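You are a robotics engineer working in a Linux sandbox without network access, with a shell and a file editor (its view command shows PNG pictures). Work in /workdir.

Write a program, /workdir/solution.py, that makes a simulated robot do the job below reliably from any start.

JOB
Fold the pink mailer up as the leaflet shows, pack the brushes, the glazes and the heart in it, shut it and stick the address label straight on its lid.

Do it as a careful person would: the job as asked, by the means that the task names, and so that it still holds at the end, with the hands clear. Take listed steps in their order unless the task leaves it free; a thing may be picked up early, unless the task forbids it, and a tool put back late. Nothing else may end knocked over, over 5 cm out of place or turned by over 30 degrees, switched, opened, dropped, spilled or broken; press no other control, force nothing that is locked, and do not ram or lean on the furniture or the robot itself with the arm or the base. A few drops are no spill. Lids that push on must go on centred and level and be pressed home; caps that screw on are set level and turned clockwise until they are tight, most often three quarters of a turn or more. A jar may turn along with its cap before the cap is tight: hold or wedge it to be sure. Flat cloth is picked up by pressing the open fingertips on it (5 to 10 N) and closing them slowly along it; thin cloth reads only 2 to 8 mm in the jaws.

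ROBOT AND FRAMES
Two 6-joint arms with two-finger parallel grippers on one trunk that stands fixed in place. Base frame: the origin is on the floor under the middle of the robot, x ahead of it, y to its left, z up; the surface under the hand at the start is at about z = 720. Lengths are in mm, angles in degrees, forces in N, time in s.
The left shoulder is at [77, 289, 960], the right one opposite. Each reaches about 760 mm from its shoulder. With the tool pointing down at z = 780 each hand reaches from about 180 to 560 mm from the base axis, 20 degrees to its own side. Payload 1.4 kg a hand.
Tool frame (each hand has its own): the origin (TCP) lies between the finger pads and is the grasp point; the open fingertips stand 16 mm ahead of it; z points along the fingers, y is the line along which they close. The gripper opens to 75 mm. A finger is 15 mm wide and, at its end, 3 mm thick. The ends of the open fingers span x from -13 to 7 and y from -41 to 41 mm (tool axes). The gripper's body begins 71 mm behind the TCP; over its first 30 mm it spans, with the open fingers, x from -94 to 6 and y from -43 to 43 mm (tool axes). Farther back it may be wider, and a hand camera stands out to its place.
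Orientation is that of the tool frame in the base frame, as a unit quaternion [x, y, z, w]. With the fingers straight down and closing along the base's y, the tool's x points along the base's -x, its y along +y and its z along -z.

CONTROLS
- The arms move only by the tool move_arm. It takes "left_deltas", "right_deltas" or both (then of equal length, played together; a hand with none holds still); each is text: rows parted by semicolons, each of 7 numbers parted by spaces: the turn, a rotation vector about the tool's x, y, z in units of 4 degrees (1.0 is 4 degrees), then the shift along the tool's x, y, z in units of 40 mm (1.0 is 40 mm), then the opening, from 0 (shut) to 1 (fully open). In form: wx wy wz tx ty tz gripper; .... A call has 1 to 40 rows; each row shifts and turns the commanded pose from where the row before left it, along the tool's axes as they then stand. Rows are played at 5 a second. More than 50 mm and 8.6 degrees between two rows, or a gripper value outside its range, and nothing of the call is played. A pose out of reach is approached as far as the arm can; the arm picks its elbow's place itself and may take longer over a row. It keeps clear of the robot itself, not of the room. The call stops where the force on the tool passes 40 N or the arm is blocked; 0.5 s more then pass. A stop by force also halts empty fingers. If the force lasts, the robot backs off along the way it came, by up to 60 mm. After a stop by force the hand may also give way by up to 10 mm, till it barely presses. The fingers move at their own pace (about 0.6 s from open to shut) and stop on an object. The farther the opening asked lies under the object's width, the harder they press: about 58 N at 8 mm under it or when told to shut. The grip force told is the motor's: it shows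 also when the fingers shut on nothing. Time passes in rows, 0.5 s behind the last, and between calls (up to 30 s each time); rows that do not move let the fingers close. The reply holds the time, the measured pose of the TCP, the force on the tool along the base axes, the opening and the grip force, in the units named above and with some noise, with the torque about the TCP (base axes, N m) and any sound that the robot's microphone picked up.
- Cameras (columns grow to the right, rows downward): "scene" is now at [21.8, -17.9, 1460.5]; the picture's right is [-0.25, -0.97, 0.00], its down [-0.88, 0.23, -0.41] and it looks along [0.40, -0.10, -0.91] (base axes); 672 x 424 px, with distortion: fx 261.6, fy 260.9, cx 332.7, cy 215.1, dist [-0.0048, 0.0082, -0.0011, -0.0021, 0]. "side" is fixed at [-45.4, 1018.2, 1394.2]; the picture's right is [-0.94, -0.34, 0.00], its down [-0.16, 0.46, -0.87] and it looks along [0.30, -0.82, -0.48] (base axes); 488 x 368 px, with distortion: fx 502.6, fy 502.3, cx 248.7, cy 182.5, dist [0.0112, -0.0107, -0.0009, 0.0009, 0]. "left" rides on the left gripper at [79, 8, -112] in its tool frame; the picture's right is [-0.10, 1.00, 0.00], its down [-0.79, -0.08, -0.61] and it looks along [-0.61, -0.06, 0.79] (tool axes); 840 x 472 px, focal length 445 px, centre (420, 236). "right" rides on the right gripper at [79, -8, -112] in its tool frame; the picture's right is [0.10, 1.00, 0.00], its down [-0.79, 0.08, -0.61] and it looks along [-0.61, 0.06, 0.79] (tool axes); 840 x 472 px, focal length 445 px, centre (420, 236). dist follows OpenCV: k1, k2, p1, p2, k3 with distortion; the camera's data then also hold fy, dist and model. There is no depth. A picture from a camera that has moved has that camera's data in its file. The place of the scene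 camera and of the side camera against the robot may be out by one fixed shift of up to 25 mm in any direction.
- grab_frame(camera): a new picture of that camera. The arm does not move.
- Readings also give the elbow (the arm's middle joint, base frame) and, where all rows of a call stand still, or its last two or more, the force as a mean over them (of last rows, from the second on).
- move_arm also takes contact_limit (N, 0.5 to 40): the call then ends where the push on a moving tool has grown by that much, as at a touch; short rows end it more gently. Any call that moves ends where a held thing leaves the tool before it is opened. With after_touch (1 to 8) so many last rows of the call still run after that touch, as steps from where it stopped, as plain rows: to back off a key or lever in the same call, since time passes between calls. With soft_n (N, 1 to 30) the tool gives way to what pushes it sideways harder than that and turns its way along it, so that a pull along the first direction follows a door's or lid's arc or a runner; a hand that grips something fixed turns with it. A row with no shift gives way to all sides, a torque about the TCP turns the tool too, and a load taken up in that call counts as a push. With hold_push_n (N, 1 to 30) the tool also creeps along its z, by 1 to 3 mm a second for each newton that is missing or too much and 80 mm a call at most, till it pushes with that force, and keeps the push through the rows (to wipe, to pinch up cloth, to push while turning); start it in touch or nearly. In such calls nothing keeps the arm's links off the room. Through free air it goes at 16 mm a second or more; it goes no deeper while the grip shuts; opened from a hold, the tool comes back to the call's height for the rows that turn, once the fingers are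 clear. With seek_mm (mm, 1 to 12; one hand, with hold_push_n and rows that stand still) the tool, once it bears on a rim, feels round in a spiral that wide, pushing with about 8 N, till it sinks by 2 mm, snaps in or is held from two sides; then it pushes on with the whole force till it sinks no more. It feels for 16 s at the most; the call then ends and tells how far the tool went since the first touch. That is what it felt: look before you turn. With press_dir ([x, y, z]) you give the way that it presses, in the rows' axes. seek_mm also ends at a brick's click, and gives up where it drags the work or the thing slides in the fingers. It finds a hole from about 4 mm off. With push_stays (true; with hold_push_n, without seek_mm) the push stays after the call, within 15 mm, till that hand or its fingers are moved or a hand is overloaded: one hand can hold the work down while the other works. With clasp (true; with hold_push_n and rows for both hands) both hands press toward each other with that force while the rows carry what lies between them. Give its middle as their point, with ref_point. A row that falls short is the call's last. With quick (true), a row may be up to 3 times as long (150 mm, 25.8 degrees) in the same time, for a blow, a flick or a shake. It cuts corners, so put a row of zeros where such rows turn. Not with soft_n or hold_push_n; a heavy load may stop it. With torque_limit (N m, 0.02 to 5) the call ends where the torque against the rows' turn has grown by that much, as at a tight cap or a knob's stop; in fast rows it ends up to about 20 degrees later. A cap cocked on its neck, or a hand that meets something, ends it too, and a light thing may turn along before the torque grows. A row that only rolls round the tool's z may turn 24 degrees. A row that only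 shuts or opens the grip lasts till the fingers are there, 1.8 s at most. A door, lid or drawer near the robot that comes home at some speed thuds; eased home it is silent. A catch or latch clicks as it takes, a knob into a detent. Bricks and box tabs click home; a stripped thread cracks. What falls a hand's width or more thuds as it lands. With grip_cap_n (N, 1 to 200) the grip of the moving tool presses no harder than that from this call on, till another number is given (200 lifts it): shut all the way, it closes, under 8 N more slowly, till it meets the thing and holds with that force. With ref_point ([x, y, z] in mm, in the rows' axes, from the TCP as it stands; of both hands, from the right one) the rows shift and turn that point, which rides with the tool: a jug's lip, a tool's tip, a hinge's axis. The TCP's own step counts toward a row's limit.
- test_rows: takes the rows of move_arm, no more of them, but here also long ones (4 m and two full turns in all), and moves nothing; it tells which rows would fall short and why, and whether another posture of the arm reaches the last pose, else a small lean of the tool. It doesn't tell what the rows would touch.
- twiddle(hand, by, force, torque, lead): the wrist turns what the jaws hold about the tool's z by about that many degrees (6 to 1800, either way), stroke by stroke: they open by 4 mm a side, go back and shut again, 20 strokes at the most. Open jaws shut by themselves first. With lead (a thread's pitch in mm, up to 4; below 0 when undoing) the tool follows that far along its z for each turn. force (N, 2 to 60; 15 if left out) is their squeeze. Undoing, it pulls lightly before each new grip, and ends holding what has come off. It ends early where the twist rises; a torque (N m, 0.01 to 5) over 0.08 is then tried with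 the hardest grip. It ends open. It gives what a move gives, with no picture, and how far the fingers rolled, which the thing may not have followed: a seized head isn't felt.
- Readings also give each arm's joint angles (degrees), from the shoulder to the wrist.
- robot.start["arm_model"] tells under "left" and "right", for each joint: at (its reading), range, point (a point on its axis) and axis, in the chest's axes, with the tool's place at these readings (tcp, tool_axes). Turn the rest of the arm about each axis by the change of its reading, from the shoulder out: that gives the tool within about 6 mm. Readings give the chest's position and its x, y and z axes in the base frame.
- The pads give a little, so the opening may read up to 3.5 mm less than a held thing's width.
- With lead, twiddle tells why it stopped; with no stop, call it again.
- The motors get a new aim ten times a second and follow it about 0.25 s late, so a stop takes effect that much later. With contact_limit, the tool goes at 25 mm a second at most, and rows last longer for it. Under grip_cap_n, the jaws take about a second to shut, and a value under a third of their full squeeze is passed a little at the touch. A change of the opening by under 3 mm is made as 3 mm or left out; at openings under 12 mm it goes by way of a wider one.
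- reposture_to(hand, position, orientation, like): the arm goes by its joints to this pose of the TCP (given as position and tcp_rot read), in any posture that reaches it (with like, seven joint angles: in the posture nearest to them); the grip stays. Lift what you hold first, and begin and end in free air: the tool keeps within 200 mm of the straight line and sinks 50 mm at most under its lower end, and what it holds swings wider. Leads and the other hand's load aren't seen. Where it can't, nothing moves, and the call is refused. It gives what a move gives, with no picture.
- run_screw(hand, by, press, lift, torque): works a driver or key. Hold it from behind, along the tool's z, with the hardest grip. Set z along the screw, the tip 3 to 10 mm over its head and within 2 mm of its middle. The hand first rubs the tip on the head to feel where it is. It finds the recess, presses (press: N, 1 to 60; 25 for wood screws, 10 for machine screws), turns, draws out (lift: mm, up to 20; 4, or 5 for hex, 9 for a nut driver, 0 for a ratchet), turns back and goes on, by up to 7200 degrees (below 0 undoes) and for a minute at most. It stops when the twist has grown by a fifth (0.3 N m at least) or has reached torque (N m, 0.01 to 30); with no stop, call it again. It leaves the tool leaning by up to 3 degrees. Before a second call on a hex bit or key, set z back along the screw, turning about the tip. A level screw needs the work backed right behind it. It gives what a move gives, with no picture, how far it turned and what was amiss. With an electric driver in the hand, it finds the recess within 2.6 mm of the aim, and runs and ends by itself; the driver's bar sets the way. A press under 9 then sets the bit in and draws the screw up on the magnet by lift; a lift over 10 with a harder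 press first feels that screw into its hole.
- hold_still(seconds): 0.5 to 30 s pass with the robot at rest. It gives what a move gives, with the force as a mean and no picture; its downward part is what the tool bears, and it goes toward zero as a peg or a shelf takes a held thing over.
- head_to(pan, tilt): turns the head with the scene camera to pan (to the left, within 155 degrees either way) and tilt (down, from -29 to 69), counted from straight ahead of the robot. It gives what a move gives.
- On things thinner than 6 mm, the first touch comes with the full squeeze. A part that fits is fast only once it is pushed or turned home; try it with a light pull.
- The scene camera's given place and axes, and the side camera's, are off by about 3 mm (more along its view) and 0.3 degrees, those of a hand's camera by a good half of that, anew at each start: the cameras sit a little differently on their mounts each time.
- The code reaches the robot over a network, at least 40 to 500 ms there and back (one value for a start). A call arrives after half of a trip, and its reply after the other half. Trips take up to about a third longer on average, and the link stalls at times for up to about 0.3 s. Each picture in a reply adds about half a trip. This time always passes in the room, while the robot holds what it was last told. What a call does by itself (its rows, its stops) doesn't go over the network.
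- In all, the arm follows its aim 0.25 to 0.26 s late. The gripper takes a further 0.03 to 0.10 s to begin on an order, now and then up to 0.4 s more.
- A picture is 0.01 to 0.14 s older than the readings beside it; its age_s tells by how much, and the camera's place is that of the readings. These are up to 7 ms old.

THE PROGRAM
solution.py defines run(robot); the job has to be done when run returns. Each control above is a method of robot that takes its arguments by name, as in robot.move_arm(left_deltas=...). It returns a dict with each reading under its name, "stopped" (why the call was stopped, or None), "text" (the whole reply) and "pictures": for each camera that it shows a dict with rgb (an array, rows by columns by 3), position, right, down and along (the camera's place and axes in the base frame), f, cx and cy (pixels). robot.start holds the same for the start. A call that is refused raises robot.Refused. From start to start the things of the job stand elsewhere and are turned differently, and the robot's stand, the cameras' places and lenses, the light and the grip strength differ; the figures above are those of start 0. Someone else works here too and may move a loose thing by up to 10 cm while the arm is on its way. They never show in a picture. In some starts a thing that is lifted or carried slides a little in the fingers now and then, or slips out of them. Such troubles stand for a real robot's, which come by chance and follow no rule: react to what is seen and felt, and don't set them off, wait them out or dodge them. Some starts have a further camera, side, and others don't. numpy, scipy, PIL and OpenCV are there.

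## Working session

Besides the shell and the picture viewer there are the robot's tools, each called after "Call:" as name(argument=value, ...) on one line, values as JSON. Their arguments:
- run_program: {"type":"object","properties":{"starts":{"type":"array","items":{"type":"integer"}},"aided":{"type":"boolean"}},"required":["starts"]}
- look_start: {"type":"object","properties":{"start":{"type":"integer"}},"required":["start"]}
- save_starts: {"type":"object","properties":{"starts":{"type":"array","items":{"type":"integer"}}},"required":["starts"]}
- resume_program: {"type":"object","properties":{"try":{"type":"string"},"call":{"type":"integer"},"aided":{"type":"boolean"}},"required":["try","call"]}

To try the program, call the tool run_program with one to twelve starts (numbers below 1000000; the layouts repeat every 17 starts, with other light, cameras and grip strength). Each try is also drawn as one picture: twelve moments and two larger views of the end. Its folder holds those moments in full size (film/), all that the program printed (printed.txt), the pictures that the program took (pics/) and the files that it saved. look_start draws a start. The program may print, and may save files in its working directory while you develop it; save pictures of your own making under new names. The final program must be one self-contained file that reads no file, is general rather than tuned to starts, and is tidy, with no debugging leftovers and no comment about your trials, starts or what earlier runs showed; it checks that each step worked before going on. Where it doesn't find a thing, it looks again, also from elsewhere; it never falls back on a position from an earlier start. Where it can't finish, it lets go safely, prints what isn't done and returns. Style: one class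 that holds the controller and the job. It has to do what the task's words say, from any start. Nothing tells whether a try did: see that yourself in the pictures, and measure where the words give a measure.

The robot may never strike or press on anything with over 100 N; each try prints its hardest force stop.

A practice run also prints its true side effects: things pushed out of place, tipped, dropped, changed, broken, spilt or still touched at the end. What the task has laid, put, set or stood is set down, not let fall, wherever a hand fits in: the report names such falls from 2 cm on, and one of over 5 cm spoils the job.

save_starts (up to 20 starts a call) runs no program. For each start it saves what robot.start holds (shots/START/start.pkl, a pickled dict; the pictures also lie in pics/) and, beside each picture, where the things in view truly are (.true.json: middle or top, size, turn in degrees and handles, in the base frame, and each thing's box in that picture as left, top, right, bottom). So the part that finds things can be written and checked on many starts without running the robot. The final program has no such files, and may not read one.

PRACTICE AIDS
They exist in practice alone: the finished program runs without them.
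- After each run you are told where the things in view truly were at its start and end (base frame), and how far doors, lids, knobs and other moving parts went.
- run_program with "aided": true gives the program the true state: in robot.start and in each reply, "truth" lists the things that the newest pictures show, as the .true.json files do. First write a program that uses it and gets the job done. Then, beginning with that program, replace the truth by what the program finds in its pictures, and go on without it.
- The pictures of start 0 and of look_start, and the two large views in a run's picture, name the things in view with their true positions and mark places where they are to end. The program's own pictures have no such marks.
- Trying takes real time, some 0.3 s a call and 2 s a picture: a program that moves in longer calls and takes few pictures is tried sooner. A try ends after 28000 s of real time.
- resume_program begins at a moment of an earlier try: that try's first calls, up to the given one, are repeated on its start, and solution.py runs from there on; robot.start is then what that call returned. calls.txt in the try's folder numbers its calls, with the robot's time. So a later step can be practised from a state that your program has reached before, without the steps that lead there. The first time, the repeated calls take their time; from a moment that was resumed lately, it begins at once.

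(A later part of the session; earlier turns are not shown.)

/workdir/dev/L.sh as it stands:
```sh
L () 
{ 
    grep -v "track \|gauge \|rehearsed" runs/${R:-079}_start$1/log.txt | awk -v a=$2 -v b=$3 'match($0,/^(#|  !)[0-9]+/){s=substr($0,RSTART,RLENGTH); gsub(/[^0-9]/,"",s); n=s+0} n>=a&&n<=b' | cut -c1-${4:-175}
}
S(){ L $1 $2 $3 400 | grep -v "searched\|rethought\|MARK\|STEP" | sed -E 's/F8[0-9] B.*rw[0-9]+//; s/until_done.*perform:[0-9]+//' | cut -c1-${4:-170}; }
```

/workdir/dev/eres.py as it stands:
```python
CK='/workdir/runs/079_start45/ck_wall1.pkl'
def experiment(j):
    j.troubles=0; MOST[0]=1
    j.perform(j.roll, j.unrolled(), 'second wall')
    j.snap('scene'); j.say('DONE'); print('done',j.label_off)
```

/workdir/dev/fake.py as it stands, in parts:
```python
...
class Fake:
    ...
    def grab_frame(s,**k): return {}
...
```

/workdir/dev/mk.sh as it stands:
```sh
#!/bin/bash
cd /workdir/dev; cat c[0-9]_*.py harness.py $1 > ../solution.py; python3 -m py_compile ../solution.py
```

```bash
cd /workdir; . dev/L.sh; R=083 L 65 368 390 230; echo; R=083 L 57 338 362 230; echo;  R=083 L 45 380 398 230
```

```text
#368 t958 roll 7 r miss[0.8 6.6 6.7] F[0 0 3] o21 | rfe89 rbe89 ro88 rt97 ri46
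#369 t959 roll 8 r miss[-2.9  6.5 10.4] F[ 4 -3  5] o13 | F88 ro89 rt94 ri68
#370 t961 squeezed r miss[-2.9  6.5 10.5] F[ 5 -2  5] o13 | 
#371 t963 sheared r miss[-1.7  6.2 11.9] F[-2  0  5] o13 | ro88 rt65 ri98
  !373 ['stopped in row 4 (right hand): the held thing left the tool; the commanded pose is now the measured one']
#375 t969 mid r miss[-5.1  9.5 16.9] F[ 5 -6 17] o15 | box[424, -35, 721] y-96 t0 rfe90 rbe90 ro90 rt80 ri85
#376 t971 deep r miss[-2.3  9.4 28.2] F[  7 -14  28] o12 | box[425, -35, 721] y-95 t0 F87 rfe92 rbe92 rt72 ri98
  !377 ['stopped in row 2 (right hand): the force on the tool passed its limit at 118 N (the readings are from after the stop); the commanded pose is now the measured one']
#377 t972 pressed r miss[0. 0. 0.] F[ 0 -1  1] o16 | box[427, -34, 722] y-95 t0 rfe89 rbe89 ro89 ri100
#380 t976 knead r miss[ 0.4 -1.5 -1.7] F[ 0 -1  8] o8 | box[427, -31, 721] y-95 t0 B87 ro90 rt70 ri109
#381 t977 sway r miss[ 6.3 -4.5 -5. ] F[-10   0   7] o9 | ro89
#382 t978 sway r miss[-4.4 -2.9 -1.4] F[ 6 -1 10] o9 | ro90 rt71 ri108
#383 t980 sway r miss[ 5.1 -5.1 -5.5] F[-11   1   8] o9 | ro89 rt72 ri107
#384 t982 sway r miss[-4.1 -2.9 -1.5] F[6 1 9] o9 | ro90
#385 t983 sway r miss[ 4.1 -4.  -4.7] F[-9 -1  9] o9 | ro89 rt74 ri106
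#386 t985 sway r miss[-4.1 -2.6 -1.5] F[6 0 9] o9 | ro90
#387 t986 sway r miss[ 5.  -5.3 -5.6] F[-10   2   7] o9 | box[426, -31, 721] y-95 t0 ro89 rt75 ri105
#388 t988 sway r miss[-3.9 -2.9 -1.8] F[ 6 -1 10] o9 | 
  !389 ['heard: click, click']
#390 t990 knead r miss[ 1.3 -5.7 -6.7] F[-1  2 15] o9 | F89 B88 ro90 rt88 ri92

#338 t970 roll 5 l miss[-0.1  7.7  3. ] F[-1  1  2] o48 | lfe103 lbe105 lt34 li38
#339 t972 roll 6 l miss[-0.6  8.5  3.2] F[ 1 -1  2] o34 | F81 lfe96 lbe99 lo89 lt73 li39
#340 t974 upright r miss[ 1.7  0.7 -1.1] F[0 2 4] o2 | F82 B90 lbe98 rfe93 lt74 li38
  !341 ['stopped in row 5 (left hand): the held thing left the tool; the commanded pose is now the measured one']
#343 t978 roll 7 l miss[-3.   9.4  6.1] F[3 2 3] o20 | lfe89 lbe94 rbe91 lo88 lt78 li69
#344 t980 roll 8 l miss[ 2.7  8.6 10.4] F[-2 -2  3] o12 | box[369, -122, 722] y-107 t0 B91 lfe90 lbe89 lo89 lt77 li92
#345 t981 squeezed l miss[ 2.8  8.7 10.4] F[-2 -2  3] o11 | lt76
#347 t984 mid l miss[ 3.   7.  13.2] F[-1 -1 11] o14 | box[369, -122, 721] y-107 t0 B90 lfe89 rfe92 li94
#348 t986 deep l miss[ 2.6  7.6 18.6] F[-1 -4 13] o15 | lfe90 lt74 li96
  !349 ['stopped in row 2 (left hand): the force on the tool passed its limit at 76 N (the readings are from after the stop); the commanded pose is now the measured one']
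#349 t988 pressed l miss[0. 0. 0.] F[0 0 0] o15 | box[373, -122, 723] y-108 t1 F81 B91 lfe89 lt68 li104
#352 t991 knead l miss[-2.8 -4.1 -4.7] F[-1 -1  8] o8 | box[369, -122, 721] y-107 t0 F82 B90 lo90 lt69 li110
#353 t992 sway l miss[ 4.5 -6.4 -4.1] F[-6  1  9] o9 | box[369, -124, 721] y-107 t0 rbe92
#354 t994 sway l miss[-7.4 -6.5 -6.9] F[7 0 9] o9 | box[369, -120, 721] y-107 t0 rbe91 lt70 li109
#355 t995 sway l miss[ 3.3 -7.6 -4.6] F[-6 -2 10] o9 | box[368, -123, 721] y-107 t0 rbe92
#356 t997 sway l miss[-7.1 -7.4 -7.2] F[ 8 -2 10] o9 | box[369, -121, 721] y-107 t0 rbe91 lo89 lt71 li108
#357 t999 sway l miss[ 3.4 -8.2 -4.9] F[-6  0  7] o9 | box[368, -123, 721] y-107 t0 rbe92
#358 t1001 sway l miss[-8.4 -7.6 -7.4] F[ 7 -2 11] o9 | box[369, -120, 721] y-107 t0 rbe91 lt72 li107
#359 t1003 sway l miss[ 4.4 -8.9 -5.2] F[-7 -1  9] o9 | box[367, -124, 721] y-106 t0 F83 rfe93 rbe92
#360 t1004 sway l miss[-6.6 -8.2 -7.7] F[ 7 -3 12] o9 | box[368, -122, 721] y-107 t0 lt74 li106
  !361 ['heard: click, click']
#362 t1007 knead l miss[ -2.7 -11.3  -9.9] F[ 0  1 16] o9 | box[368, -121, 721] y-107 t0 F87 rfe92 lo90 lt85 li95

#380 t966 sheared l miss[2.4 1.9 7.7] F[4 1 5] o15 | lo88 lt59 li104
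  !382 ['stopped in row 4 (left hand): the held thing left the tool; the commanded pose is now the measured one']
#384 t972 mid l miss[ 2.4 -5.2 -5.7] F[0 1 4] o15 | box[415, -34, 721] y-68 t0 lo89 lt71 li101
#385 t973 deep l miss[ 2.5 -6.8  3.3] F[-1 -2 19] o15 | lt72
#386 t974 pressed l miss[ 1.9 -7.1  2.4] F[-1 -2 25] o15 | 
  !388 ['stopped in row 1 (right hand): the force on the tool passed its limit at 40 N (the readings are from after the stop); the commanded pose is now the measured one']
#388 t976 knead l miss[0. 0. 0.] F[-1  0  3] o9 | box[415, -35, 722] y-68 t0 lt74 li105
#390 t979 sway l miss[ 2.2 -0.7 -0.3] F[-7 -1  9] o9 | box[415, -35, 721] y-68 t0
#391 t981 sway l miss[-6.9 -2.2 -4.2] F[ 6  0 10] o9 | lt75 li104
#392 t983 sway l miss[ 2.6 -0.8 -0.5] F[-10  -2  10] o9 | lo90
#393 t984 sway l miss[-6.8 -2.1 -4.1] F[ 7  0 10] o9 | lo89 lt77 li103
#394 t986 sway l miss[ 2.8 -0.8 -0.4] F[-6 -1 11] o9 | lo90
#395 t988 sway l miss[-6.9 -2.  -4.1] F[9 0 9] o9 | lo89 lt78 li101
#396 t989 sway l miss[ 2.3 -0.2 -0.3] F[-8 -2 10] o9 | 
#397 t991 sway l miss[-6.8 -2.1 -4.6] F[8 0 9] o9 | lt79
  !398 ['heard: click, click']
```

```bash
cd /workdir; sed -n '/def hold_floor/,$p' dev/c5_fold.py | head -5; grep -n "    def " dev/c5_fold.py; sed -n '/    def roll(self/,$p' dev/c5_fold.py
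```

```text
4:    def crease(self, name, folds=None):
9:    def straddle(grip, inset, roll, opening):
16:    def pry_grip(self, hand, name):
26:        def grip(along, lean, flip, roll):
29:        def plan(*values):
34:        def merit(along, *_):
43:    def finger(self, grip, which):
48:    def rock(self, grip, inset, rolls, gap, load=1.0, lift=0.0, **options):
54:    def land(self, grip, inset, roll, gap):
62:    def tip_up(self, grip, roll):
80:    def pry(self, grip):
92:    def heave(self, grip):
111:    def start_fold(self, grip, steep=False):
128:    def lift_inner_wall(self, hand):
134:    def raise_front(self, hand):
141:    def overfold_front(self, hand):
145:        def plan(along, lean, flip):
175:    def floor_hold(self, hand, states, avoid, span, force=14, opening=60):
177:        def plan(x, y, heading, lean):
188:    def wall_hold(self, hand, states, avoid):
192:        def plan(along, lean):
200:    def hold(self, holder, height=30):
211:    def standing(R, point):
215:    def let_go(self, hand):
220:    def contact(self, name, state, stretch, depth=16, upper=False):
228:    def touching(contact, share, R):
239:    def steepness(contact, R):
244:    def push_path(self, hand, contacts, liked, lean):
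252:        def turns(twist, more, *tilts):
255:        def plan(share, *values):
261:        def merit(_, *values):
270:    def fold_back_ear(self, hand):
302:    def pinch_path(self, hand, name, states, ignore=()):
306:        def plan(u, v, angle, flip, askew, tipped):
317:    def pads(hand, name):
327:    def pinch(self, hand, name, path):
337:    def unpinch(self, hand):
343:    def swing(self, hand, name, states, rests):
369:    def fold_front_ear(self, hand):
374:    def handles(self):
384:    def drag(self, way, hand, name):
410:    def raise_back(self, hand, peak=88, rest=None):
444:    def astride(self, hand, along, height, lean, flip=-1):
450:    def roll_plan(self, hand, avoid):
468:        def layout(first_along, lean, last_lean, roll, most):
485:        def plan(*values):
499:    def roll(self, hand):
546:    def withdraw(self, hand):
567:    def seat(self, hand):
    def roll(self, hand):
        """Rolls a side wall over its ears till its tabs click, while the other hand holds the back wall up or the floor down."""
        other, first = OTHER[hand], len(self.unrolled()) == 2
        raising = self.raise_back(other) if first else iter([None])
        planned, gaps, pushes, states = self.roll_plan(hand, next(raising))
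        holder = None if first else self.floor_hold(other, states[::6], self.occupied(hand, planned, 50), (20, 50, 70), 16, 30)
        yield
        next(raising, None)
        path, self.clicks = self.approach(hand, planned, gaps[0]), 0
        if holder:
            self.hold(holder)
        self.move(hand, path[1], step=6)
        self.settle(hand, tries=2)
        self.move(hand, pose([0, 0, -3]) @ path[1], push=pushes[0] * [0, 0, 1])
        if pushes[0][2] < -1:       # the fingertip has felt the table, and would stick to it
            path[2], pushes[0] = pose([0, 0, np.clip(self.miss(hand)[2], -1.5, 5) + 2]) @ path[2], pushes[0] * [1, 1, 0]
            self.move(hand, pose([0, 0, 2]) @ path[1], push=[0, 0, 0])
        for k, (gap, push) in enumerate(zip(gaps, pushes)):
            self.move(hand, path[2 + k], opening=gap * (k < 8), ramp=True, push=push, step=7, firm=False)
            self.say('roll %d' % k, hand)
            if k < 5 and np.linalg.norm(self.miss(hand)) > 20:
                break
            if k == 3:
                self.expect({name: states[k][name] for name in WALL[hand][:3]}, 10)
                if self.refit(self.shot('scene'), []):
                    path = self.shifted(planned)
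                self.say('refit')
            if first and k == 6:
                crease = self.crease('back')
                self.move(other, crease @ pose(R=rx(8)) @ inverse(crease) @ self.arms[other].goal, step=3)
                self.say('upright', other)
        self.take(self.robot.hold_still(seconds=0.5))
        self.say('squeezed', hand)
        if 4 < self.arms[hand].opening < 22:
            self.seat(hand)
        if not self.clicks:
            self.expect({hand + ' outer': 45, hand + ' top': 40, hand + ' inner': 65}, 10)
            raise Failed(f'the tabs of the {hand} wall do not click')
        self.seated.add(hand)
        self.expect({name: 90 for name in WALL[hand]}, 1.5)
        self.expect({'front': 87, 'back': 87}, 1.5)
        self.arms[other].retreat = []
        self.withdraw(hand)
        if holder:
            self.let_go(other)
        self.recover()

    def withdraw(self, hand):
        """Takes a hand off whatever it holds or presses, and away. What it carries is put back first."""
        arm = self.arms[hand]
        if arm.retreat:
            self.move(hand, *arm.retreat, push=[0, 0, 0], step=6, firm=False)
            self.expect({'back': 40}, 5)
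        if len(arm.cargo) and arm.opening > 15:
            with suppress(Failed):
                self.go(hand, arm.source)
            depth = apply(arm.goal, [0, 0, TIP])[2] - TABLE
            self.move(hand, pose([0, 0, -depth]) @ arm.goal, step=5, firm=False, contact_limit=8)
        self.move(hand, opening=min(75, arm.opening + 22), push=[0, 0, 0], firm=False, grip_cap_n=200)
        arm.bearing, arm.cargo, arm.retreat = FINGERTIP, NO_CARGO, []
        self.carrier = None if self.carrier == hand else self.carrier
        ways = [pose([0, 0, up]) @ arm.goal @ pose([0, 0, -back])
                for back, up in ((0, 0), (55, 0), (45, 30), (20, 55), (0, 70), (90, 0), (70, 50), (30, 90), (0, 120))]
        q, margin = self.true_joints(hand, np.array(ways))
        room = np.minimum(self.clearance(hand, q, arm.grip * 75), margin / 3)
        self.move(hand, ways[np.minimum(room, 1.5).argmax()], step=10, firm=False)
        self.rest(hand)

    def seat(self, hand):
        """Slides down over a rolled wall and presses its ridge with the body of the hand, till the tabs click.

        The tops of the ears lock under the ridge by friction, so the hand works them down by swaying from side to side.
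        """
        arm, after = self.arms[hand], 5
        if arm.opening > 12.5:      # the tabs have met the floor too early: the working finger drags the inner wall up
            shear = about(apply(arm.goal, [1.5, 0, TIP]), turn(-20 * self.crease(hand + ' outer')[:3, 0]))
            self.move(hand, shear @ arm.goal, push=[0, 0, 0], swing=3, firm=False)
            self.say('sheared', hand)
        self.move(hand, opening=15, push=[0, 0, 0], firm=False)
        self.move(hand, self.astride(hand, 26, 22, 45), push=[0, 0, -6], step=4, swing=2, firm=False)
        self.say('mid', hand)
        self.move(hand, self.astride(hand, 28, 10, 47), step=3, firm=False)
        self.say('deep', hand)
        arm.bearing = np.array([6, 0, -55.0])
        self.move(hand, push=[0, 0, -14], firm=False)
        self.say('pressed', hand)
        for stroke in range(40):
            if stroke % 8 == 0 and self.clicks < 2:
                down = arm.push[2] - np.clip(22 + stroke / 5 - arm.force[2], -5, 7)
                self.move(hand, opening=13, push=[0, 0, down], firm=False)
                self.move(hand, opening=0, grip_cap_n=200, firm=False)
                self.say('knead', hand)
            sway = self.box()[:3, 0] * 10 * (-1) ** stroke
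            self.move(hand, push=sway + [0, 0, min(arm.push[2], -10)], grip_cap_n=10, firm=False)
            self.say('sway', hand)
            after -= self.clicks > 1
            if after == 0:
                break
        self.move(hand, opening=13, push=arm.push * [0, 0, 1], grip_cap_n=200, firm=False)
        self.say('seated', hand)
```

```bash
cd /workdir; cat dev/res.sh; cat dev/harness.py; ls runs/083_start65 runs/083_start65/pics | head -60
```

```text
#!/bin/bash
# res.sh <ck file> [most troubles] [python body]
cd /workdir; body=${3:-"j.fold(); j.fill(); j.shut(); j.label()"}
cat > dev/eres.py <<F
CK='$(realpath $1)'
def experiment(j):
    j.troubles=0; MOST[0]=${2:-3}
    $body
    j.snap('scene'); j.say('DONE'); print('done',j.label_off)
F
bash dev/mk.sh eres.py; python3 -c "
import pickle; from types import SimpleNamespace
print('call',pickle.load(open('$1','rb'))[0])"

import pickle, os, glob, json, time as _time, traceback
np.set_printoptions(precision=1, suppress=True, linewidth=220)
SHORT = {'front wall': 'F', 'back wall': 'B', 'lid': 'L', 'tuck flap': 'T', 'left front ear': 'lfe', 'left back ear': 'lbe', 'right front ear': 'rfe', 'right back ear': 'rbe',
         'left outer wall': 'lo', 'left wall top': 'lt', 'left inner wall': 'li', 'right outer wall': 'ro', 'right wall top': 'rt', 'right inner wall': 'ri', 'left lid wing': 'lw', 'right lid wing': 'rw'}
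LONG = {'F': 'front', 'B': 'back', 'L': 'lid', 'T': 'flap', 'lfe': 'left front ear', 'lbe': 'left back ear', 'rfe': 'right front ear', 'rbe': 'right back ear', 'lo': 'left outer', 'lt': 'left top', 'li': 'left inner',
        'ro': 'right outer', 'rt': 'right top', 'ri': 'right inner', 'lw': 'left wing', 'rw': 'right wing'}
LOGFILE, MOST = [None], [12]
def log(*a):
    if LOGFILE[0] is None: LOGFILE[0] = open('log.txt', 'w')
    print(*a, file=LOGFILE[0], flush=True)
class Counter:
    def __init__(s, robot, n=0): s.r, s.n, s.start, s.Refused, s.truth, s.pics = robot, n, robot.start, robot.Refused, {}, 0
    def __getattr__(s, k):
        def f(**kw):
            r = getattr(s.r, k)(**kw); s.n += 1
            if r.get('truth'):
                new = {t['name']: t for t in r['truth']}
                for wall in ('front', 'back'):
                    for side in ('left', 'right'):
                        e, m = new.get('pink mailer %s %s ear' % (side, wall)), new.get('pink mailer', s.truth.get('pink mailer'))
                        if e and m and 'pink mailer %s wall' % wall not in new:
                            a = np.array(e['axis']) * (1 if (side == 'left') == (wall == 'back') else -1); y = rz(m['yaw'])[:, 1] * (1 if wall == 'back' else -1)
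                            new['pink mailer %s wall' % wall] = dict(now=np.degrees(np.arctan2(a[2], a @ y)))
                s.truth.update(new)
            if k != 'grab_frame' and k != 'test_rows':
                ex = [l for l in r['text'].split('\n') if l and not l.startswith(('left_', 'right_', 'chest', 'head', 'time', 'left joints', 'right joints'))]
                ex = [l[:200] for l in ex if not l.startswith('stops so far')]
                if ex: log('  !%d' % s.n, ex)
                if 'would meet' in r['text']: log('   q', r['left_joint angles'], r['right_joint angles'], r['left_opening'], r['right_opening'])
            return r
        return f
class Dev(Packer):
    DATA, WHY, KEEP = [], 0, True
    def truth(self):
        T = self.robot.truth; out = []
        for k, v in SHORT.items():
            t = T.get('pink mailer ' + k)
            if t and abs(t['now']) > 1.5: out.append('%s%d' % (v, t['now']))
        m = T.get('pink mailer')
        return (('box%s y%d t%d ' % ([int(v) for v in m['centre']], m['yaw'], m['tilt'])) if m else '') + ' '.join(out)
    def belief(self):
        T = self.robot.truth; A = self.angles(); m = T.get('pink mailer')
        if not m: return 'est %s ' % self.x[:3] + ' '.join('%s%d' % (k, A[v]) for k, v in LONG.items() if abs(A[v]) > 1.5)
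        off = ['%s%+d' % (v, A[LONG[v]] - T['pink mailer ' + k]['now']) for k, v in SHORT.items() if 'pink mailer ' + k in T and abs(A[LONG[v]] - T['pink mailer ' + k]['now']) > 4]
        return 'off %s ' % np.r_[self.x[:2] - m['centre'][:2], wrap(self.x[2] - m['yaw'])] + ' '.join(off)
    def say(self, tag, *hands):
        s = '#%d t%d %s ' % (self.robot.n, self.reply['time'], tag)
        for h in hands:
            a = self.arms[h]; s += '%s miss%s F%s o%.0f ' % (h[0], self.miss(h), (self.box()[:3, :3].T @ a.force).round().astype(int), a.opening)
        t = self.truth().split(); old = getattr(self, 'told', []); self.told = t
        if not hands: log(s + '| ' + ' '.join(t), '|', self.belief(), self.goods()); return
        if t[:5] == old[:5]: t = t[5:]
        log(s + '| ' + ' '.join(w for w in t if w not in old[5:]))
    def mark(self, name):
        d = {k: v for k, v in self.__dict__.items() if k not in ('robot', 'reply')}
        pickle.dump((self.robot.n, self.reply['time'], d), open('ck_%s.pkl' % name, 'wb')); log('MARK', name, 'call', self.robot.n, 'time %d cpu %d' % (self.reply['time'], _time.process_time()))
    @classmethod
    def make(cls, robot, ck=None):
        if ck is None: return cls(Counter(robot))
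        n, t, d = pickle.load(open(ck, 'rb')); j = cls.__new__(cls); j.__dict__.update(d); j.robot = Counter(robot, n); j.reply = robot.start; j.robot.truth = {'pink mailer': dict(centre=[*j.x[:2], 722], yaw=j.x[2], tilt=0)}; j.told = []
        j.__dict__.setdefault('clicks', 0); j.__dict__.setdefault('seated', {h for h in HANDS if j.angles()[h + ' outer'] > 80}); j.__dict__.setdefault('stowed', {}); j.__dict__.setdefault('leeway', 0.0); j.__dict__.setdefault('apart', APART); j.__dict__.setdefault('unfinished', set()); j.take(robot.start); j.__dict__.setdefault('label_laid', False); j.__dict__.setdefault('label_off', None)
        j.__dict__.setdefault('fallen', False)
        for a in j.arms.values(): a.__dict__.setdefault('retreat', []); a.__dict__.setdefault('owed', np.zeros(3))
        return j
    def recover(self, *a):
        self.troubles = getattr(self, 'troubles', 0) + 1
        if self.troubles > MOST[0]: raise KeyboardInterrupt
        super().recover(*a)
    def note(self, *a): log(' ', *[np.array(v) if isinstance(v, (list, tuple)) else v for v in a])
    def tracked(self, cam, n, agree, x): log('  track', cam.name, n, '%.2f' % agree, 'moved', (x - self.x)[:3])
    def shot(self, name):
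        cam = super().shot(name)
        if self.KEEP:
            Dev.DATA.append(dict(tag=self.robot.n, cam={k: v for k, v in cam.__dict__.items() if k not in ('rgb', 'light', 'pink', 'hidden', 'raw')}, png=cv2.imencode('.png', cam.raw)[1], x=self.x.copy(), P=self.P.copy(),
                                 truth=dict(self.robot.truth), q={h: self.arms[h].q for h in HANDS}, o={h: self.arms[h].opening for h in HANDS}, places=dict(self.places)))
        return cam
    def chosen(self, hand, plan, stages, avoid, room, v):
        if room < max(self.least, 0.5) and self.WHY: self.why(hand, plan(*v), stages, avoid, v, room)
    def why(self, hand, poses, stages, avoid, v, room):
        q, m = self.true_joints(hand, np.array(poses)); out = []
        for k, st in enumerate(stages):
            c = self.clearance(hand, q[k:k + 1], avoid=avoid, **st)[0]; s = '%d:' % k
            if m[k] < 6: s += ' lim%.0f %s' % (m[k], q[k].astype(int))
            if c < 0.6:
                s += ' c%.1f' % c
                for n in [*PANELS, *self.things, 'plate']:
                    if self.clearance(hand, q[k:k + 1], avoid=avoid, **{**st, 'ignore': [*st.get('ignore', ()), n]})[0] > c + 0.01: s += ' ' + n; break
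                else: s += ' arm' if self.clearance(hand, q[k:k + 1], avoid=np.array([[0, 0, 9e3, 1.]]), **st)[0] > c + 0.01 else ' table?'
            if len(s) > 3: out.append(s)
        log('    why', plan_name(), hand, np.array(v), 'room %.2f' % room, '; '.join(out)[:260])
    def goods(self):
        m = self.robot.truth.get('pink mailer')
        if not m: return ''
        B = inverse(pose([*m['centre'][:2], 720], rz(m['yaw'])))
        return '; '.join('%s %s y%d t%d' % (n[:3], apply(B, t['centre']), wrap(t['yaw'] - m['yaw']), t['tilt']) for n, t in self.robot.truth.items() if n in (*GOODS, 'address label') and np.abs(apply(B, t['centre'])[:2]).max() < 120)
    def lab(self, tag, hand):
        if not self.robot.truth: return
        self.shot(hand); t = self.robot.truth.get('address label'); T = self.tool(hand); I = inverse(T)
        log('#%d' % self.robot.n, tag, 'label', t['centre'], 'yaw', t['yaw'], 'tilt', t['tilt'], t['foot_top_z'], 'tip', apply(T, [1.5, 0, TIP]), 'o%.1f' % self.arms[hand].opening, self.goods())
    def snap(self, *names):
        if self.KEEP: return [self.shot(n) for n in names]
    def done(self): pickle.dump(Dev.DATA, open('data.pkl', 'wb'))
def plan_name():
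    return [f.name for f in traceback.extract_stack() if f.name not in ('why', 'chosen', 'choose', 'plan_name')][-1]
def where(e): return ' '.join('%s:%d' % (f.name, f.lineno) for f in traceback.extract_tb(e.__traceback__)[-5:])
def run(robot):
    j = Dev.make(robot, CK)
    try: experiment(j)
    except Failed as e:
        log('FAILED', e, where(e)); print('FAILED', e); j.snap('scene'); log(j.truth())
    except KeyboardInterrupt: print('too many troubles'); j.snap('scene')
    finally: j.done()
runs/083_start65:
calls.txt
ck_bending_the_back_ear_by_80_degrees.pkl
ck_bending_the_flap_by_68_degrees.pkl
ck_bending_the_front_by_38_degrees.pkl
ck_bending_the_front_by_66_degrees.pkl
ck_bending_the_front_ear_by_80_degrees.pkl
ck_bending_the_inner_by_9_degrees.pkl
ck_bending_the_lid_by_80_degrees.pkl
ck_bending_the_wing_by_80_degrees.pkl
ck_cal.pkl
ck_laying_the_label.pkl
ck_packed_brushes.pkl
ck_packed_glazes.pkl
ck_packed_heart.pkl
ck_pressing_the_label_on.pkl
ck_tray.pkl
ck_wall0.pkl
ck_wall1.pkl
ck_wall2.pkl
data.pkl
film
film.png
log.txt
pics
printed.txt
solution.py
world.pkl

runs/083_start65/pics:
000_left.json
000_left.png
000_right.json
000_right.png
000_scene.json
000_scene.png
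000_side.json
000_side.png
003_scene.json
003_scene.png
004_scene.json
004_scene.png
007_left.json
007_left.png
009_left.json
009_left.png
012_left.json
012_left.png
014_left.json
014_left.png
018_right.json
018_right.png
021_right.json
021_right.png
024_right.json
024_right.png
026_right.json
026_right.png
030_scene.json
030_scene.png
```

```bash
cd /workdir; cat > solution.py <<'E'
def run(robot):
    for c in ('right','left','scene','side'):
        try: r=robot.grab_frame(camera=c)
        except Exception as e: print(c,e); continue
    for t in r.get('truth',[]):
        if 'now' in t: print(t['name'],t['now'],t['centre'])
    print(robot.start['text'][:900])
E
```

```text
(no output)
```

Call:
resume_program(try="083_start65", call=376, aided=true)

```text
start 65: the program ran to its end; ended at 972 s after 4 calls; force stops 0; side effects: kit box is still touched; kit box right side is still touched; kit box right inner is still touched; picture: runs/084_start65/film.png
truly, at the start (base frame, mm): pink mailer middle [369.0, -155.0, 721.0], turned -112.0 degrees; brushes middle [449.0, 214.0, 738.0], turned -159.0 degrees; pink mailer inside top [372.0, -157.0, 723.0], turned -112.0 degrees; glazes middle [420.0, 283.0, 739.0], turned -154.0 degrees; heart middle [373.0, 345.0, 738.0], turned -163.0 degrees; address label middle [439.0, -459.0, 795.0], turned -124.0 degrees; pink mailer front wall middle [285.0, -122.0, 721.0], turned to 0.0 degrees (shut 90.0, open 0.0); pink mailer right outer wall middle [321.0, -276.0, 721.0], turned to -0.0 degrees (shut 90.0, open 0.0); pink mailer back wall middle [453.0, -189.0, 721.0], turned to -0.0 degrees (shut 90.0, open 0.0); pink mailer right front ear middle [241.0, -235.0, 721.0], turned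 to -0.0 degrees (shut 90.0, open 0.0); goods board middle [420.0, 283.0, 725.0], turned -157.0 degrees; pink mailer right back ear middle [407.0, -301.0, 721.0], turned to 0.0 degrees (shut 90.0, open 0.0); pink mailer right wall top middle [308.0, -308.0, 721.0], turned to -0.0 degrees (shut 90.0, open 0.0); pink mailer left outer wall middle [417.0, -34.0, 721.0], turned to -0.0 degrees (shut 90.0, open 0.0); pink mailer right inner wall middle [295.0, -340.0, 721.0], turned to 0.0 degrees (shut 90.0, open 0.0); pink mailer left inner wall middle [442.0, 30.0, 721.0], turned to 0.0 degrees (shut 90.0, open 0.0)
truly, at the end (base frame, mm): pink mailer middle [425.0, -35.0, 721.0], turned -95.0 degrees; brushes middle [449.0, 214.0, 738.0], turned -159.0 degrees; pink mailer inside top [429.0, -35.0, 723.0], turned -95.0 degrees; glazes middle [420.0, 283.0, 739.0], turned -154.0 degrees; heart middle [373.0, 345.0, 738.0], turned -163.0 degrees; address label middle [439.0, -459.0, 795.0], turned -124.0 degrees; pink mailer right wall top middle [416.0, -129.0, 786.0], turned to 72.5 degrees (shut 90.0, open 0.0); pink mailer right inner wall middle [417.0, -121.0, 756.0], turned to 98.8 degrees (shut 90.0, open 0.0); pink mailer right outer wall middle [416.0, -132.0, 753.0], turned to 90.5 degrees (shut 90.0, open 0.0); pink mailer left inner wall middle [433.0, 56.0, 753.0], turned to 87.6 degrees (shut 90.0, open 0.0); pink mailer left front ear middle [400.0, 63.0, 753.0], turned to 89.5 degrees (shut 90.0, open 0.0); pink mailer left outer wall middle [434.0, 63.0, 753.0], turned to 89.6 degrees (shut 90.0, open 0.0); pink mailer right front ear middle [383.0, -125.0, 753.0], turned to 92.6 degrees (shut 90.0, open 0.0); pink mailer front wall middle [365.0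, -29.0, 753.0], turned to 87.9 degrees (shut 90.0, open 0.0); pink mailer left wall top middle [434.0, 60.0, 784.0], turned to 91.8 degrees (shut 90.0, open 0.0); pink mailer right lid wing middle [477.0, -151.0, 843.0], turned to 0.3 degrees (shut 90.0, open 0.0)
truly, parts that move: pink mailer front wall turns from 90 (shut) to 0 (open) degrees: 0 at the start, 0 to 138.8 on the way, 87.9 at the end; pink mailer right outer wall turns from 90 (shut) to 0 (open) degrees: -0 at the start, -0 to 90.5 on the way, 90.5 at the end; pink mailer back wall turns from 90 (shut) to 0 (open) degrees: -0 at the start, -0 to 91.1 on the way, 89 at the end; pink mailer right front ear turns from 90 (shut) to 0 (open) degrees: -0 at the start, -6 to 159.7 on the way, 92.6 at the end; pink mailer right back ear turns from 90 (shut) to 0 (open) degrees: 0 at the start, 0 to 172 on the way, 92.7 at the end; pink mailer right wall top turns from 90 (shut) to 0 (open) degrees: -0 at the start, -0.7 to 97.9 on the way, 72.5 at the end; pink mailer left outer wall turns from 90 (shut) to 0 (open) degrees: -0 at the start, -0 to 91.9 on the way, 89.6 at the end; pink mailer right inner wall turns from 90 (shut) to 0 (open) degrees: 0 at the start, 0 to 98.8 on the way, 98.8 at the end
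pink mailer right wall top 72.5 [416.0, -129.0, 786.0]
pink mailer right inner wall 98.8 [417.0, -121.0, 756.0]
pink mailer right outer wall 90.5 [416.0, -132.0, 753.0]
pink mailer left inner wall 87.6 [433.0, 56.0, 753.0]
pink mailer left front ear 89.5 [400.0, 63.0, 753.0]
pink mailer left outer wall 89.6 [434.0, 63.0, 753.0]
pink mailer right front ear 92.6 [383.0, -125.0, 753.0]
pink mailer front wall 87.9 [365.0, -29.0, 753.0]
pink mailer left wall top 91.8 [434.0, 60.0, 784.0]
pink mailer right lid wing 0.3 [477.0, -151.0, 843.0]
time: 971.5
left_position: [404.3, 6.4, 739.9]
left_tcp_rot: [0.064, 0.985, -0.02, 0.159]
left_contact_force: [0.9, -1.4, 13.1]
left_torque: [0.07, 0.05, 0.05]
left_opening: 30.4
left_finger_force: 0.1
left_joint angles: [40.8, 48.9, 0.0, 91.6, 23.3, 99.0, 32.1]
left_elbow: [226.0, 156.8, 1134.0]
right_position: [442.1, -127.9, 768.4]
right_tcp_rot: [0.054, 0.904, -0.012, 0.423]
right_contact_force: [-14.1, -5.0, 28.3]
right_torque: [0.52, 0.17, 0.4]
right_opening: 12.5
right_finger_force: 43.1
right_joint angles: [32.4, 32.4, 0.0, 132.3, -28.3, 117.7, 27.9]
right_elbow: [196.0, -213.2, 1182.9]
right joints allow a turn about the tool's z of: [90.0, -150.0]
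chest position: [-0.9, -0.0, 960.1]
chest axes: [[1.0, 0.0, 0.0009], [0.0, 1.0, 0.0], [-0.0009, 0.0, 1.0]]
head pan, tilt: [0.0, 61.9]
```

```bash
cd /workdir; ls runs/084_start65/pics; python3 - <<'E'
from PIL import Image
import glob
fs=sorted(glob.glob('/workdir/runs/084_start65/pics/*.png'))
fs=[f for f in fs if not '/000_' in f] or fs
ims=[Image.open(f).convert('RGB') for f in fs]
W=Image.new('RGB',(1680,944))
for i,im in enumerate(ims[:4]): W.paste(im,((i%2)*840,(i//2)*472))
W.save('/tmp/m.png'); print(fs)
E
```

```text
425_right.json
425_right.png
426_left.json
426_left.png
427_scene.json
427_scene.png
428_side.json
428_side.png
['/workdir/runs/084_start65/pics/425_right.png', '/workdir/runs/084_start65/pics/426_left.png', '/workdir/runs/084_start65/pics/427_scene.png', '/workdir/runs/084_start65/pics/428_side.png']
```

View /tmp/m.png

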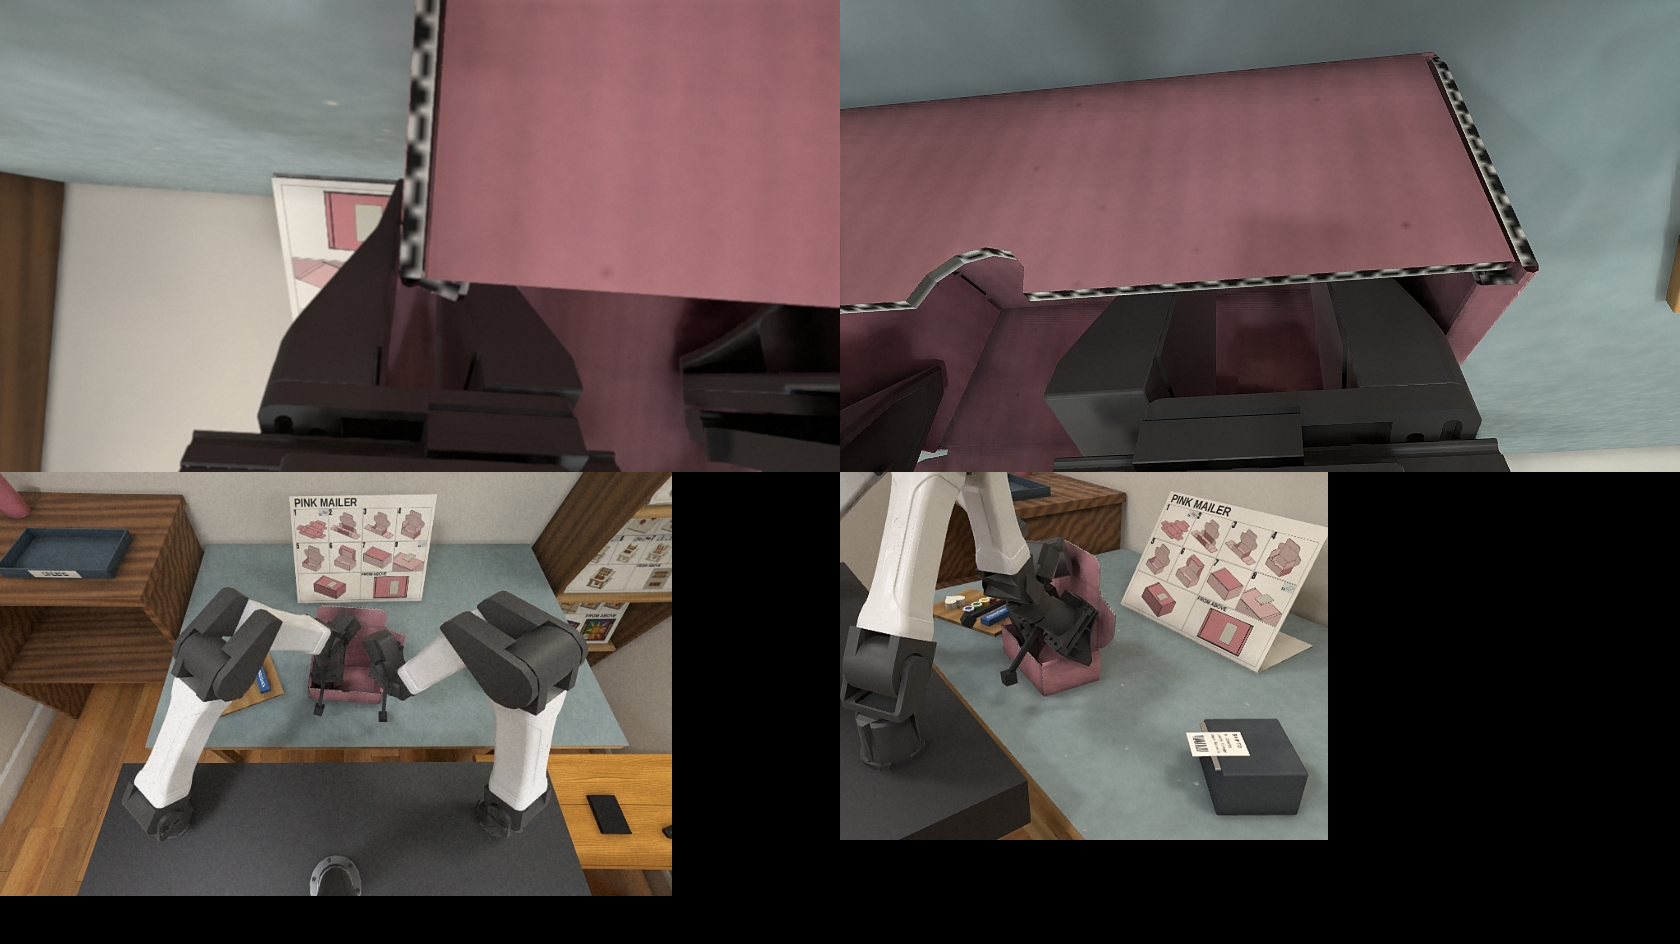

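```bash
cd /workdir; sed -n '368,381p' runs/083_start65/calls.txt | cut -c1-260; echo;  sed -n '344,351p' runs/083_start57/calls.txt | cut -c1-260; sed -n '/def astride/,/def roll(self/p' dev/c5_fold.py
```

```text
368 958.9 s move_arm
369 959.9 s move_arm
370 961.0 s hold_still
371 963.0 s move_arm
372 964.3 s move_arm
373 965.8 s move_arm
374 967.2 s move_arm
375 969.9 s move_arm
376 971.5 s move_arm
377 972.9 s move_arm
378 974.3 s move_arm
379 975.3 s move_arm
380 976.3 s move_arm
381 977.2 s move_arm

344 980.0 s move_arm
345 981.3 s hold_still
346 982.9 s move_arm
347 984.6 s move_arm
348 986.4 s move_arm
349 988.0 s move_arm
350 988.9 s move_arm
351 990.2 s move_arm
    def astride(self, hand, along, height, lean, flip=-1):
        """The pose with one finger on each side of a rolled side wall, leaning toward the front."""
        s = SIDE[hand]
        R = ry(s * lean) @ DOWN @ rz(180 * (s * flip < 0))
        return self.crease(hand + ' outer') @ pose([-s * along, -3.5, height], R) @ pose([-1.5, 0, -TIP])

    def roll_plan(self, hand, avoid):
        """One finger curls a side wall over its ears; the other one then backs the outer wall.

        A wall that is curled already is stood up by the backing finger. Returns poses, openings and pushes.
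        """
        outer, top, inner = WALL[hand][:3]
        frame, s, begun = self.crease(outer), SIDE[hand], [self.angles()[name] for name in (outer, top, inner)]
        curl, curled = np.maximum(CURL[:, :3], begun), sum(begun) > 115
        if curled:
            curl[:5, 0] = np.linspace(begun[0] - 4, 85, 5)
        states = [{outer: a, top: b, inner: c, 'back': 86} for a, b, c in curl]
        contacts = [self.contact(inner, state, [(229.3 * s, 50 * s), (229.3 * s, -50 * s)]) for state in states]
        spots = [apply(inverse(frame), c.ends.mean(0) - (61 - reach) * c.out) for c, reach in zip(contacts, CURL[:, 3])]
        pushes = [c.way * across - c.out * along for c, (across, along) in zip(contacts, CURL[:, 5:])]
        pushes[0] = frame[:3, :3] @ [0, -1.5, -1.5]
        if curled:
            pushes[:5] = [-frame[:3, 1]] * 5

        def layout(first_along, lean, last_lean, roll, most):
            for k, (_, y, z) in enumerate(spots):
                wall = CARD / 2 + 38 / np.tan(np.radians(max(curl[k][0], 1)))
                tilt = min(most, np.degrees(np.arctan2(max(z - 42, 0), wall - y)))
                gap = min(75, (wall - y) / np.cos(np.radians(tilt)))
                if k < 5:
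                    tilt = tilt if curled else np.interp(k, (0, 3), (roll, most))
                    gap = 72 if curled else gap if k == 4 else CURL[k, 4]
                R = rx(-tilt) @ ry(s * np.interp(k, (0, 5), (lean, last_lean))) @ DOWN @ rz(180 * (s > 0))
                along, across = -s * np.interp(k, (0, 4), (first_along, 26)), rx(-tilt)[:, 1] * gap
                tip = pose([along, y, z], R) @ pose([-1.5, 0, -TIP])
                if curled and k < 5:
                    tip = pose(rx(curl[k][0]) @ [along, 40, -CARD / 2] - across, R) @ pose([-1.5, 0, -TIP])
                elif k < 3:
                    tip = inverse(frame) @ self.touching(contacts[k], 0.5 + along / 100, frame[:3, :3] @ R)
                yield frame @ pose(across / 2) @ tip, gap

        def plan(*values):
            poses = [T for T, _ in layout(*values)]
            if not curled:
                poses[0] = pose([0, 0, TABLE - apply(poses[0], SHUT_TIP)[:, 2].min()]) @ poses[0]
            near = pose(frame[:3, :3] @ ([0, 8, 0] if curled else [0, 17, 3])) @ poses[0]
            return [near @ pose([0, 0, -35]), near, *poses, self.astride(hand, 28, 10, 47)]

        gaps = np.where(curled & (np.arange(9) < 5), 72, CURL[:, 4])
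        stages = [dict(opening=gaps[k], touch='card' if k else 'all', folds=states[k], ignore=WALL[hand]) for k in (0, 0, *range(9))]
        stages.append(dict(opening=13, touch='card', folds=states[-1], ignore=[*WALL[hand], 'front']))
        ranges = [(-10, 20, 30), (-30, 10, 45), (15, 38, 48), (15, 45, 52), (50, 58, 62)]
        values = self.choose(hand, plan, ranges, stages, avoid=avoid)
        return plan(*values), [gap for _, gap in layout(*values)], pushes, states

    def roll(self, hand):
```

```bash
cd /workdir; for d in runs/083_start*; do grep -E "^#[0-9]+ t[0-9]+ (squeezed|sheared|mid|deep|pressed) " $d/log.txt | sed -E 's/^#([0-9]+) t[0-9]+ ([a-z]{3})[a-z]* ([lr]) miss\[([^]]*)\] F\[([^]]*)\] o([0-9]+).*/\2 \4 \5 \6/' | awk -v d=${d#runs/083_start} '{if($1=="squ")printf "\n%s ",d; printf "| %s y%d z%d F%d o%d ",$1,$3,$4,$7,$8}'; done; echo; grep -n "^CURL" -A12 dev/c0_head.py
```

```text
| pre y0 z-1 F8 o0 | pre y2 z-1 F8 o0 
45 | squ y0 z4 F4 o13 | she y1 z6 F8 o14 | mid y-12 z-9 F2 o15 | dee y-9 z4 F19 o15 | pre y-9 z3 F26 o15 
45 | squ y1 z5 F4 o15 | she y1 z7 F5 o15 | mid y-5 z-5 F4 o15 | dee y-6 z3 F19 o15 | pre y-7 z2 F25 o15 | pre y0 z-4 F12 o63 | pre y1 z-4 F8 o0 | pre y-1 z-6 F6 o0 
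57 | squ y8 z10 F3 o11 | mid y7 z13 F11 o14 | dee y7 z18 F13 o15 | pre y0 z0 F0 o15 
57 | squ y0 z5 F7 o12 | mid y-15 z-12 F6 o16 | dee y-16 z0 F23 o16 | pre y-16 z-1 F30 o16 | pre y0 z-6 F11 o62 | pre y3 z-2 F8 o0 | pre y-2 z-3 F9 o0 
61 | squ y6 z10 F4 o12 | mid y5 z19 F14 o14 | dee y6 z28 F18 o15 | pre y6 z24 F24 o15 
61 | squ y0 z5 F6 o14 | she y0 z6 F9 o14 | mid y6 z10 F14 o16 | dee y7 z17 F19 o16 | pre y7 z12 F20 o16 | pre y0 z-4 F12 o62 | pre y0 z-3 F6 o0 | pre y-2 z-3 F9 o0 
64 | squ y1 z6 F6 o13 | she y6 z9 F7 o14 | mid y0 z2 F8 o16 | dee y-1 z4 F18 o16 | pre y-1 z4 F22 o16 
64 | squ y6 z8 F3 o10 | mid y5 z9 F8 o16 | dee y4 z7 F8 o16 | pre y3 z4 F16 o15 | pre y-6 z-5 F13 o65 | pre y-2 z-6 F8 o0 | pre y-1 z-2 F5 o0 
65 | squ y6 z6 F4 o13 | she y7 z8 F5 o14 | mid y2 z7 F10 o13 | dee y-6 z2 F15 o18 | pre y-8 z0 F20 o17 
65 | squ y6 z10 F5 o13 | she y6 z11 F5 o13 | mid y9 z16 F17 o15 | dee y9 z28 F28 o12 | pre y0 z0 F1 o16 | pre y-10 z-3 F13 o62 | pre y-2 z-4 F6 o0 | pre y-6 z-10 F8 o0 | pre y0 z-5 F7 o0 
67 | squ y25 z28 F4 o10 | mid y21 z21 F9 o16 | dee y19 z28 F11 o16 | pre y18 z23 F17 o17 
67 | squ y12 z15 F6 o8 | mid y-15 z-13 F5 o14 | dee y-15 z-2 F18 o14 | pre y-16 z-3 F25 o14 | pre y-7 z-5 F14 o62 | pre y-3 z-4 F9 o0 | pre y-1 z-3 F9 o0 | pre y-4 z-4 F6 o0 | pre y-3 z-4 F10 o0 
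69 | squ y6 z14 F5 o10 | mid y-7 z-10 F7 o15 | dee y-8 z1 F13 o15 | pre y-7 z1 F21 o15 
69 | squ y4 z5 F7 o15 | she y4 z6 F13 o15 | mid y7 z10 F17 o17 | dee y7 z18 F25 o18 | pre y7 z15 F28 o18 | pre y2 z-4 F10 o63 | pre y-1 z-4 F7 o0 | pre y0 z-5 F5 o0 
71 | squ y0 z6 F6 o9 | mid y5 z9 F14 o16 | dee y5 z11 F23 o17 | pre y4 z9 F24 o15 
71 | squ y-2 z0 F1 o8 | mid y-18 z-14 F7 o15 | dee y-17 z-1 F23 o15 | pre y-17 z-2 F32 o16 
71 | squ y2 z5 F5 o14 | she y2 z7 F5 o14 | mid y4 z12 F16 o16 | dee y4 z21 F21 o17 | pre y2 z15 F27 o17 | pre y-4 z-5 F12 o65 | pre y1 z-2 F7 o0 | pre y4 z-2 F7 o0 
72 | squ y0 z4 F5 o15 | she y0 z5 F10 o15 | mid y3 z7 F10 o16 | dee y3 z11 F15 o16 | pre y2 z5 F17 o16 
72 | squ y5 z8 F5 o14 | she y4 z10 F7 o14 | mid y7 z18 F17 o16 | dee y6 z28 F25 o17 | pre y6 z23 F28 o17 | pre y1 z-5 F13 o62 | pre y-2 z-3 F8 o0 | pre y-3 z-4 F11 o0 
73 | squ y0 z6 F5 o12 | mid y1 z17 F14 o14 | dee y6 z23 F19 o14 | pre y5 z18 F24 o15 
73 | squ y6 z6 F1 o9 | mid y-3 z-5 F1 o12 | dee y-3 z4 F18 o15 | pre y-3 z4 F25 o15 | pre y-4 z-4 F11 o62 
256:CURL = np.array([(0, 0, 0, 45, 0, 0.5, 2), (20, 8, 22, 45, 0, 1, 1), (42, 16, 26, 45, 40, 1, 0),
257-                 (65, 16, 32, 44, 70, 0.5, 0), (84, 18, 38, 42, 66, 0.3, 0), (84, 28, 62, 36, 52, 2, 0),
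258-                 (86, 32, 90, 32, 38, 3, 0), (89, 35, 114, 30, 25, 2.5, 0), (90, 55, 123, 28, 10, 1, 0)])
259-
260-# Where the mailer is best placed for a step: its x, y and turn (for the left hand; mirrored for the right one), and how
261-# much each may differ. Then spots beside it (X toward the working hand, Y) with the least x that keeps that hand off the
262-# robot and the most distance from its shoulder.
263-WISHES = {
264-    'back ear': ((400, -40, -90), (60, 110, 25), [(150, 90, 300, 500)]),
265-    'front': ((395, -40, -78), (50, 110, 25), [(40, -122, 262, 470)]),
266-    'overfold': ((385, -40, -66), (60, 110, 14), [(40, -60, 280, 500)]),
267-    'front ear': ((400, -40, -104), (60, 110, 18), [(150, -60, 290, 500)]),
268-    'side': ((400, -40, -90), (60, 110, 25), [(230, 0, 290, 470), (330, 0, 250, 999)]),
```

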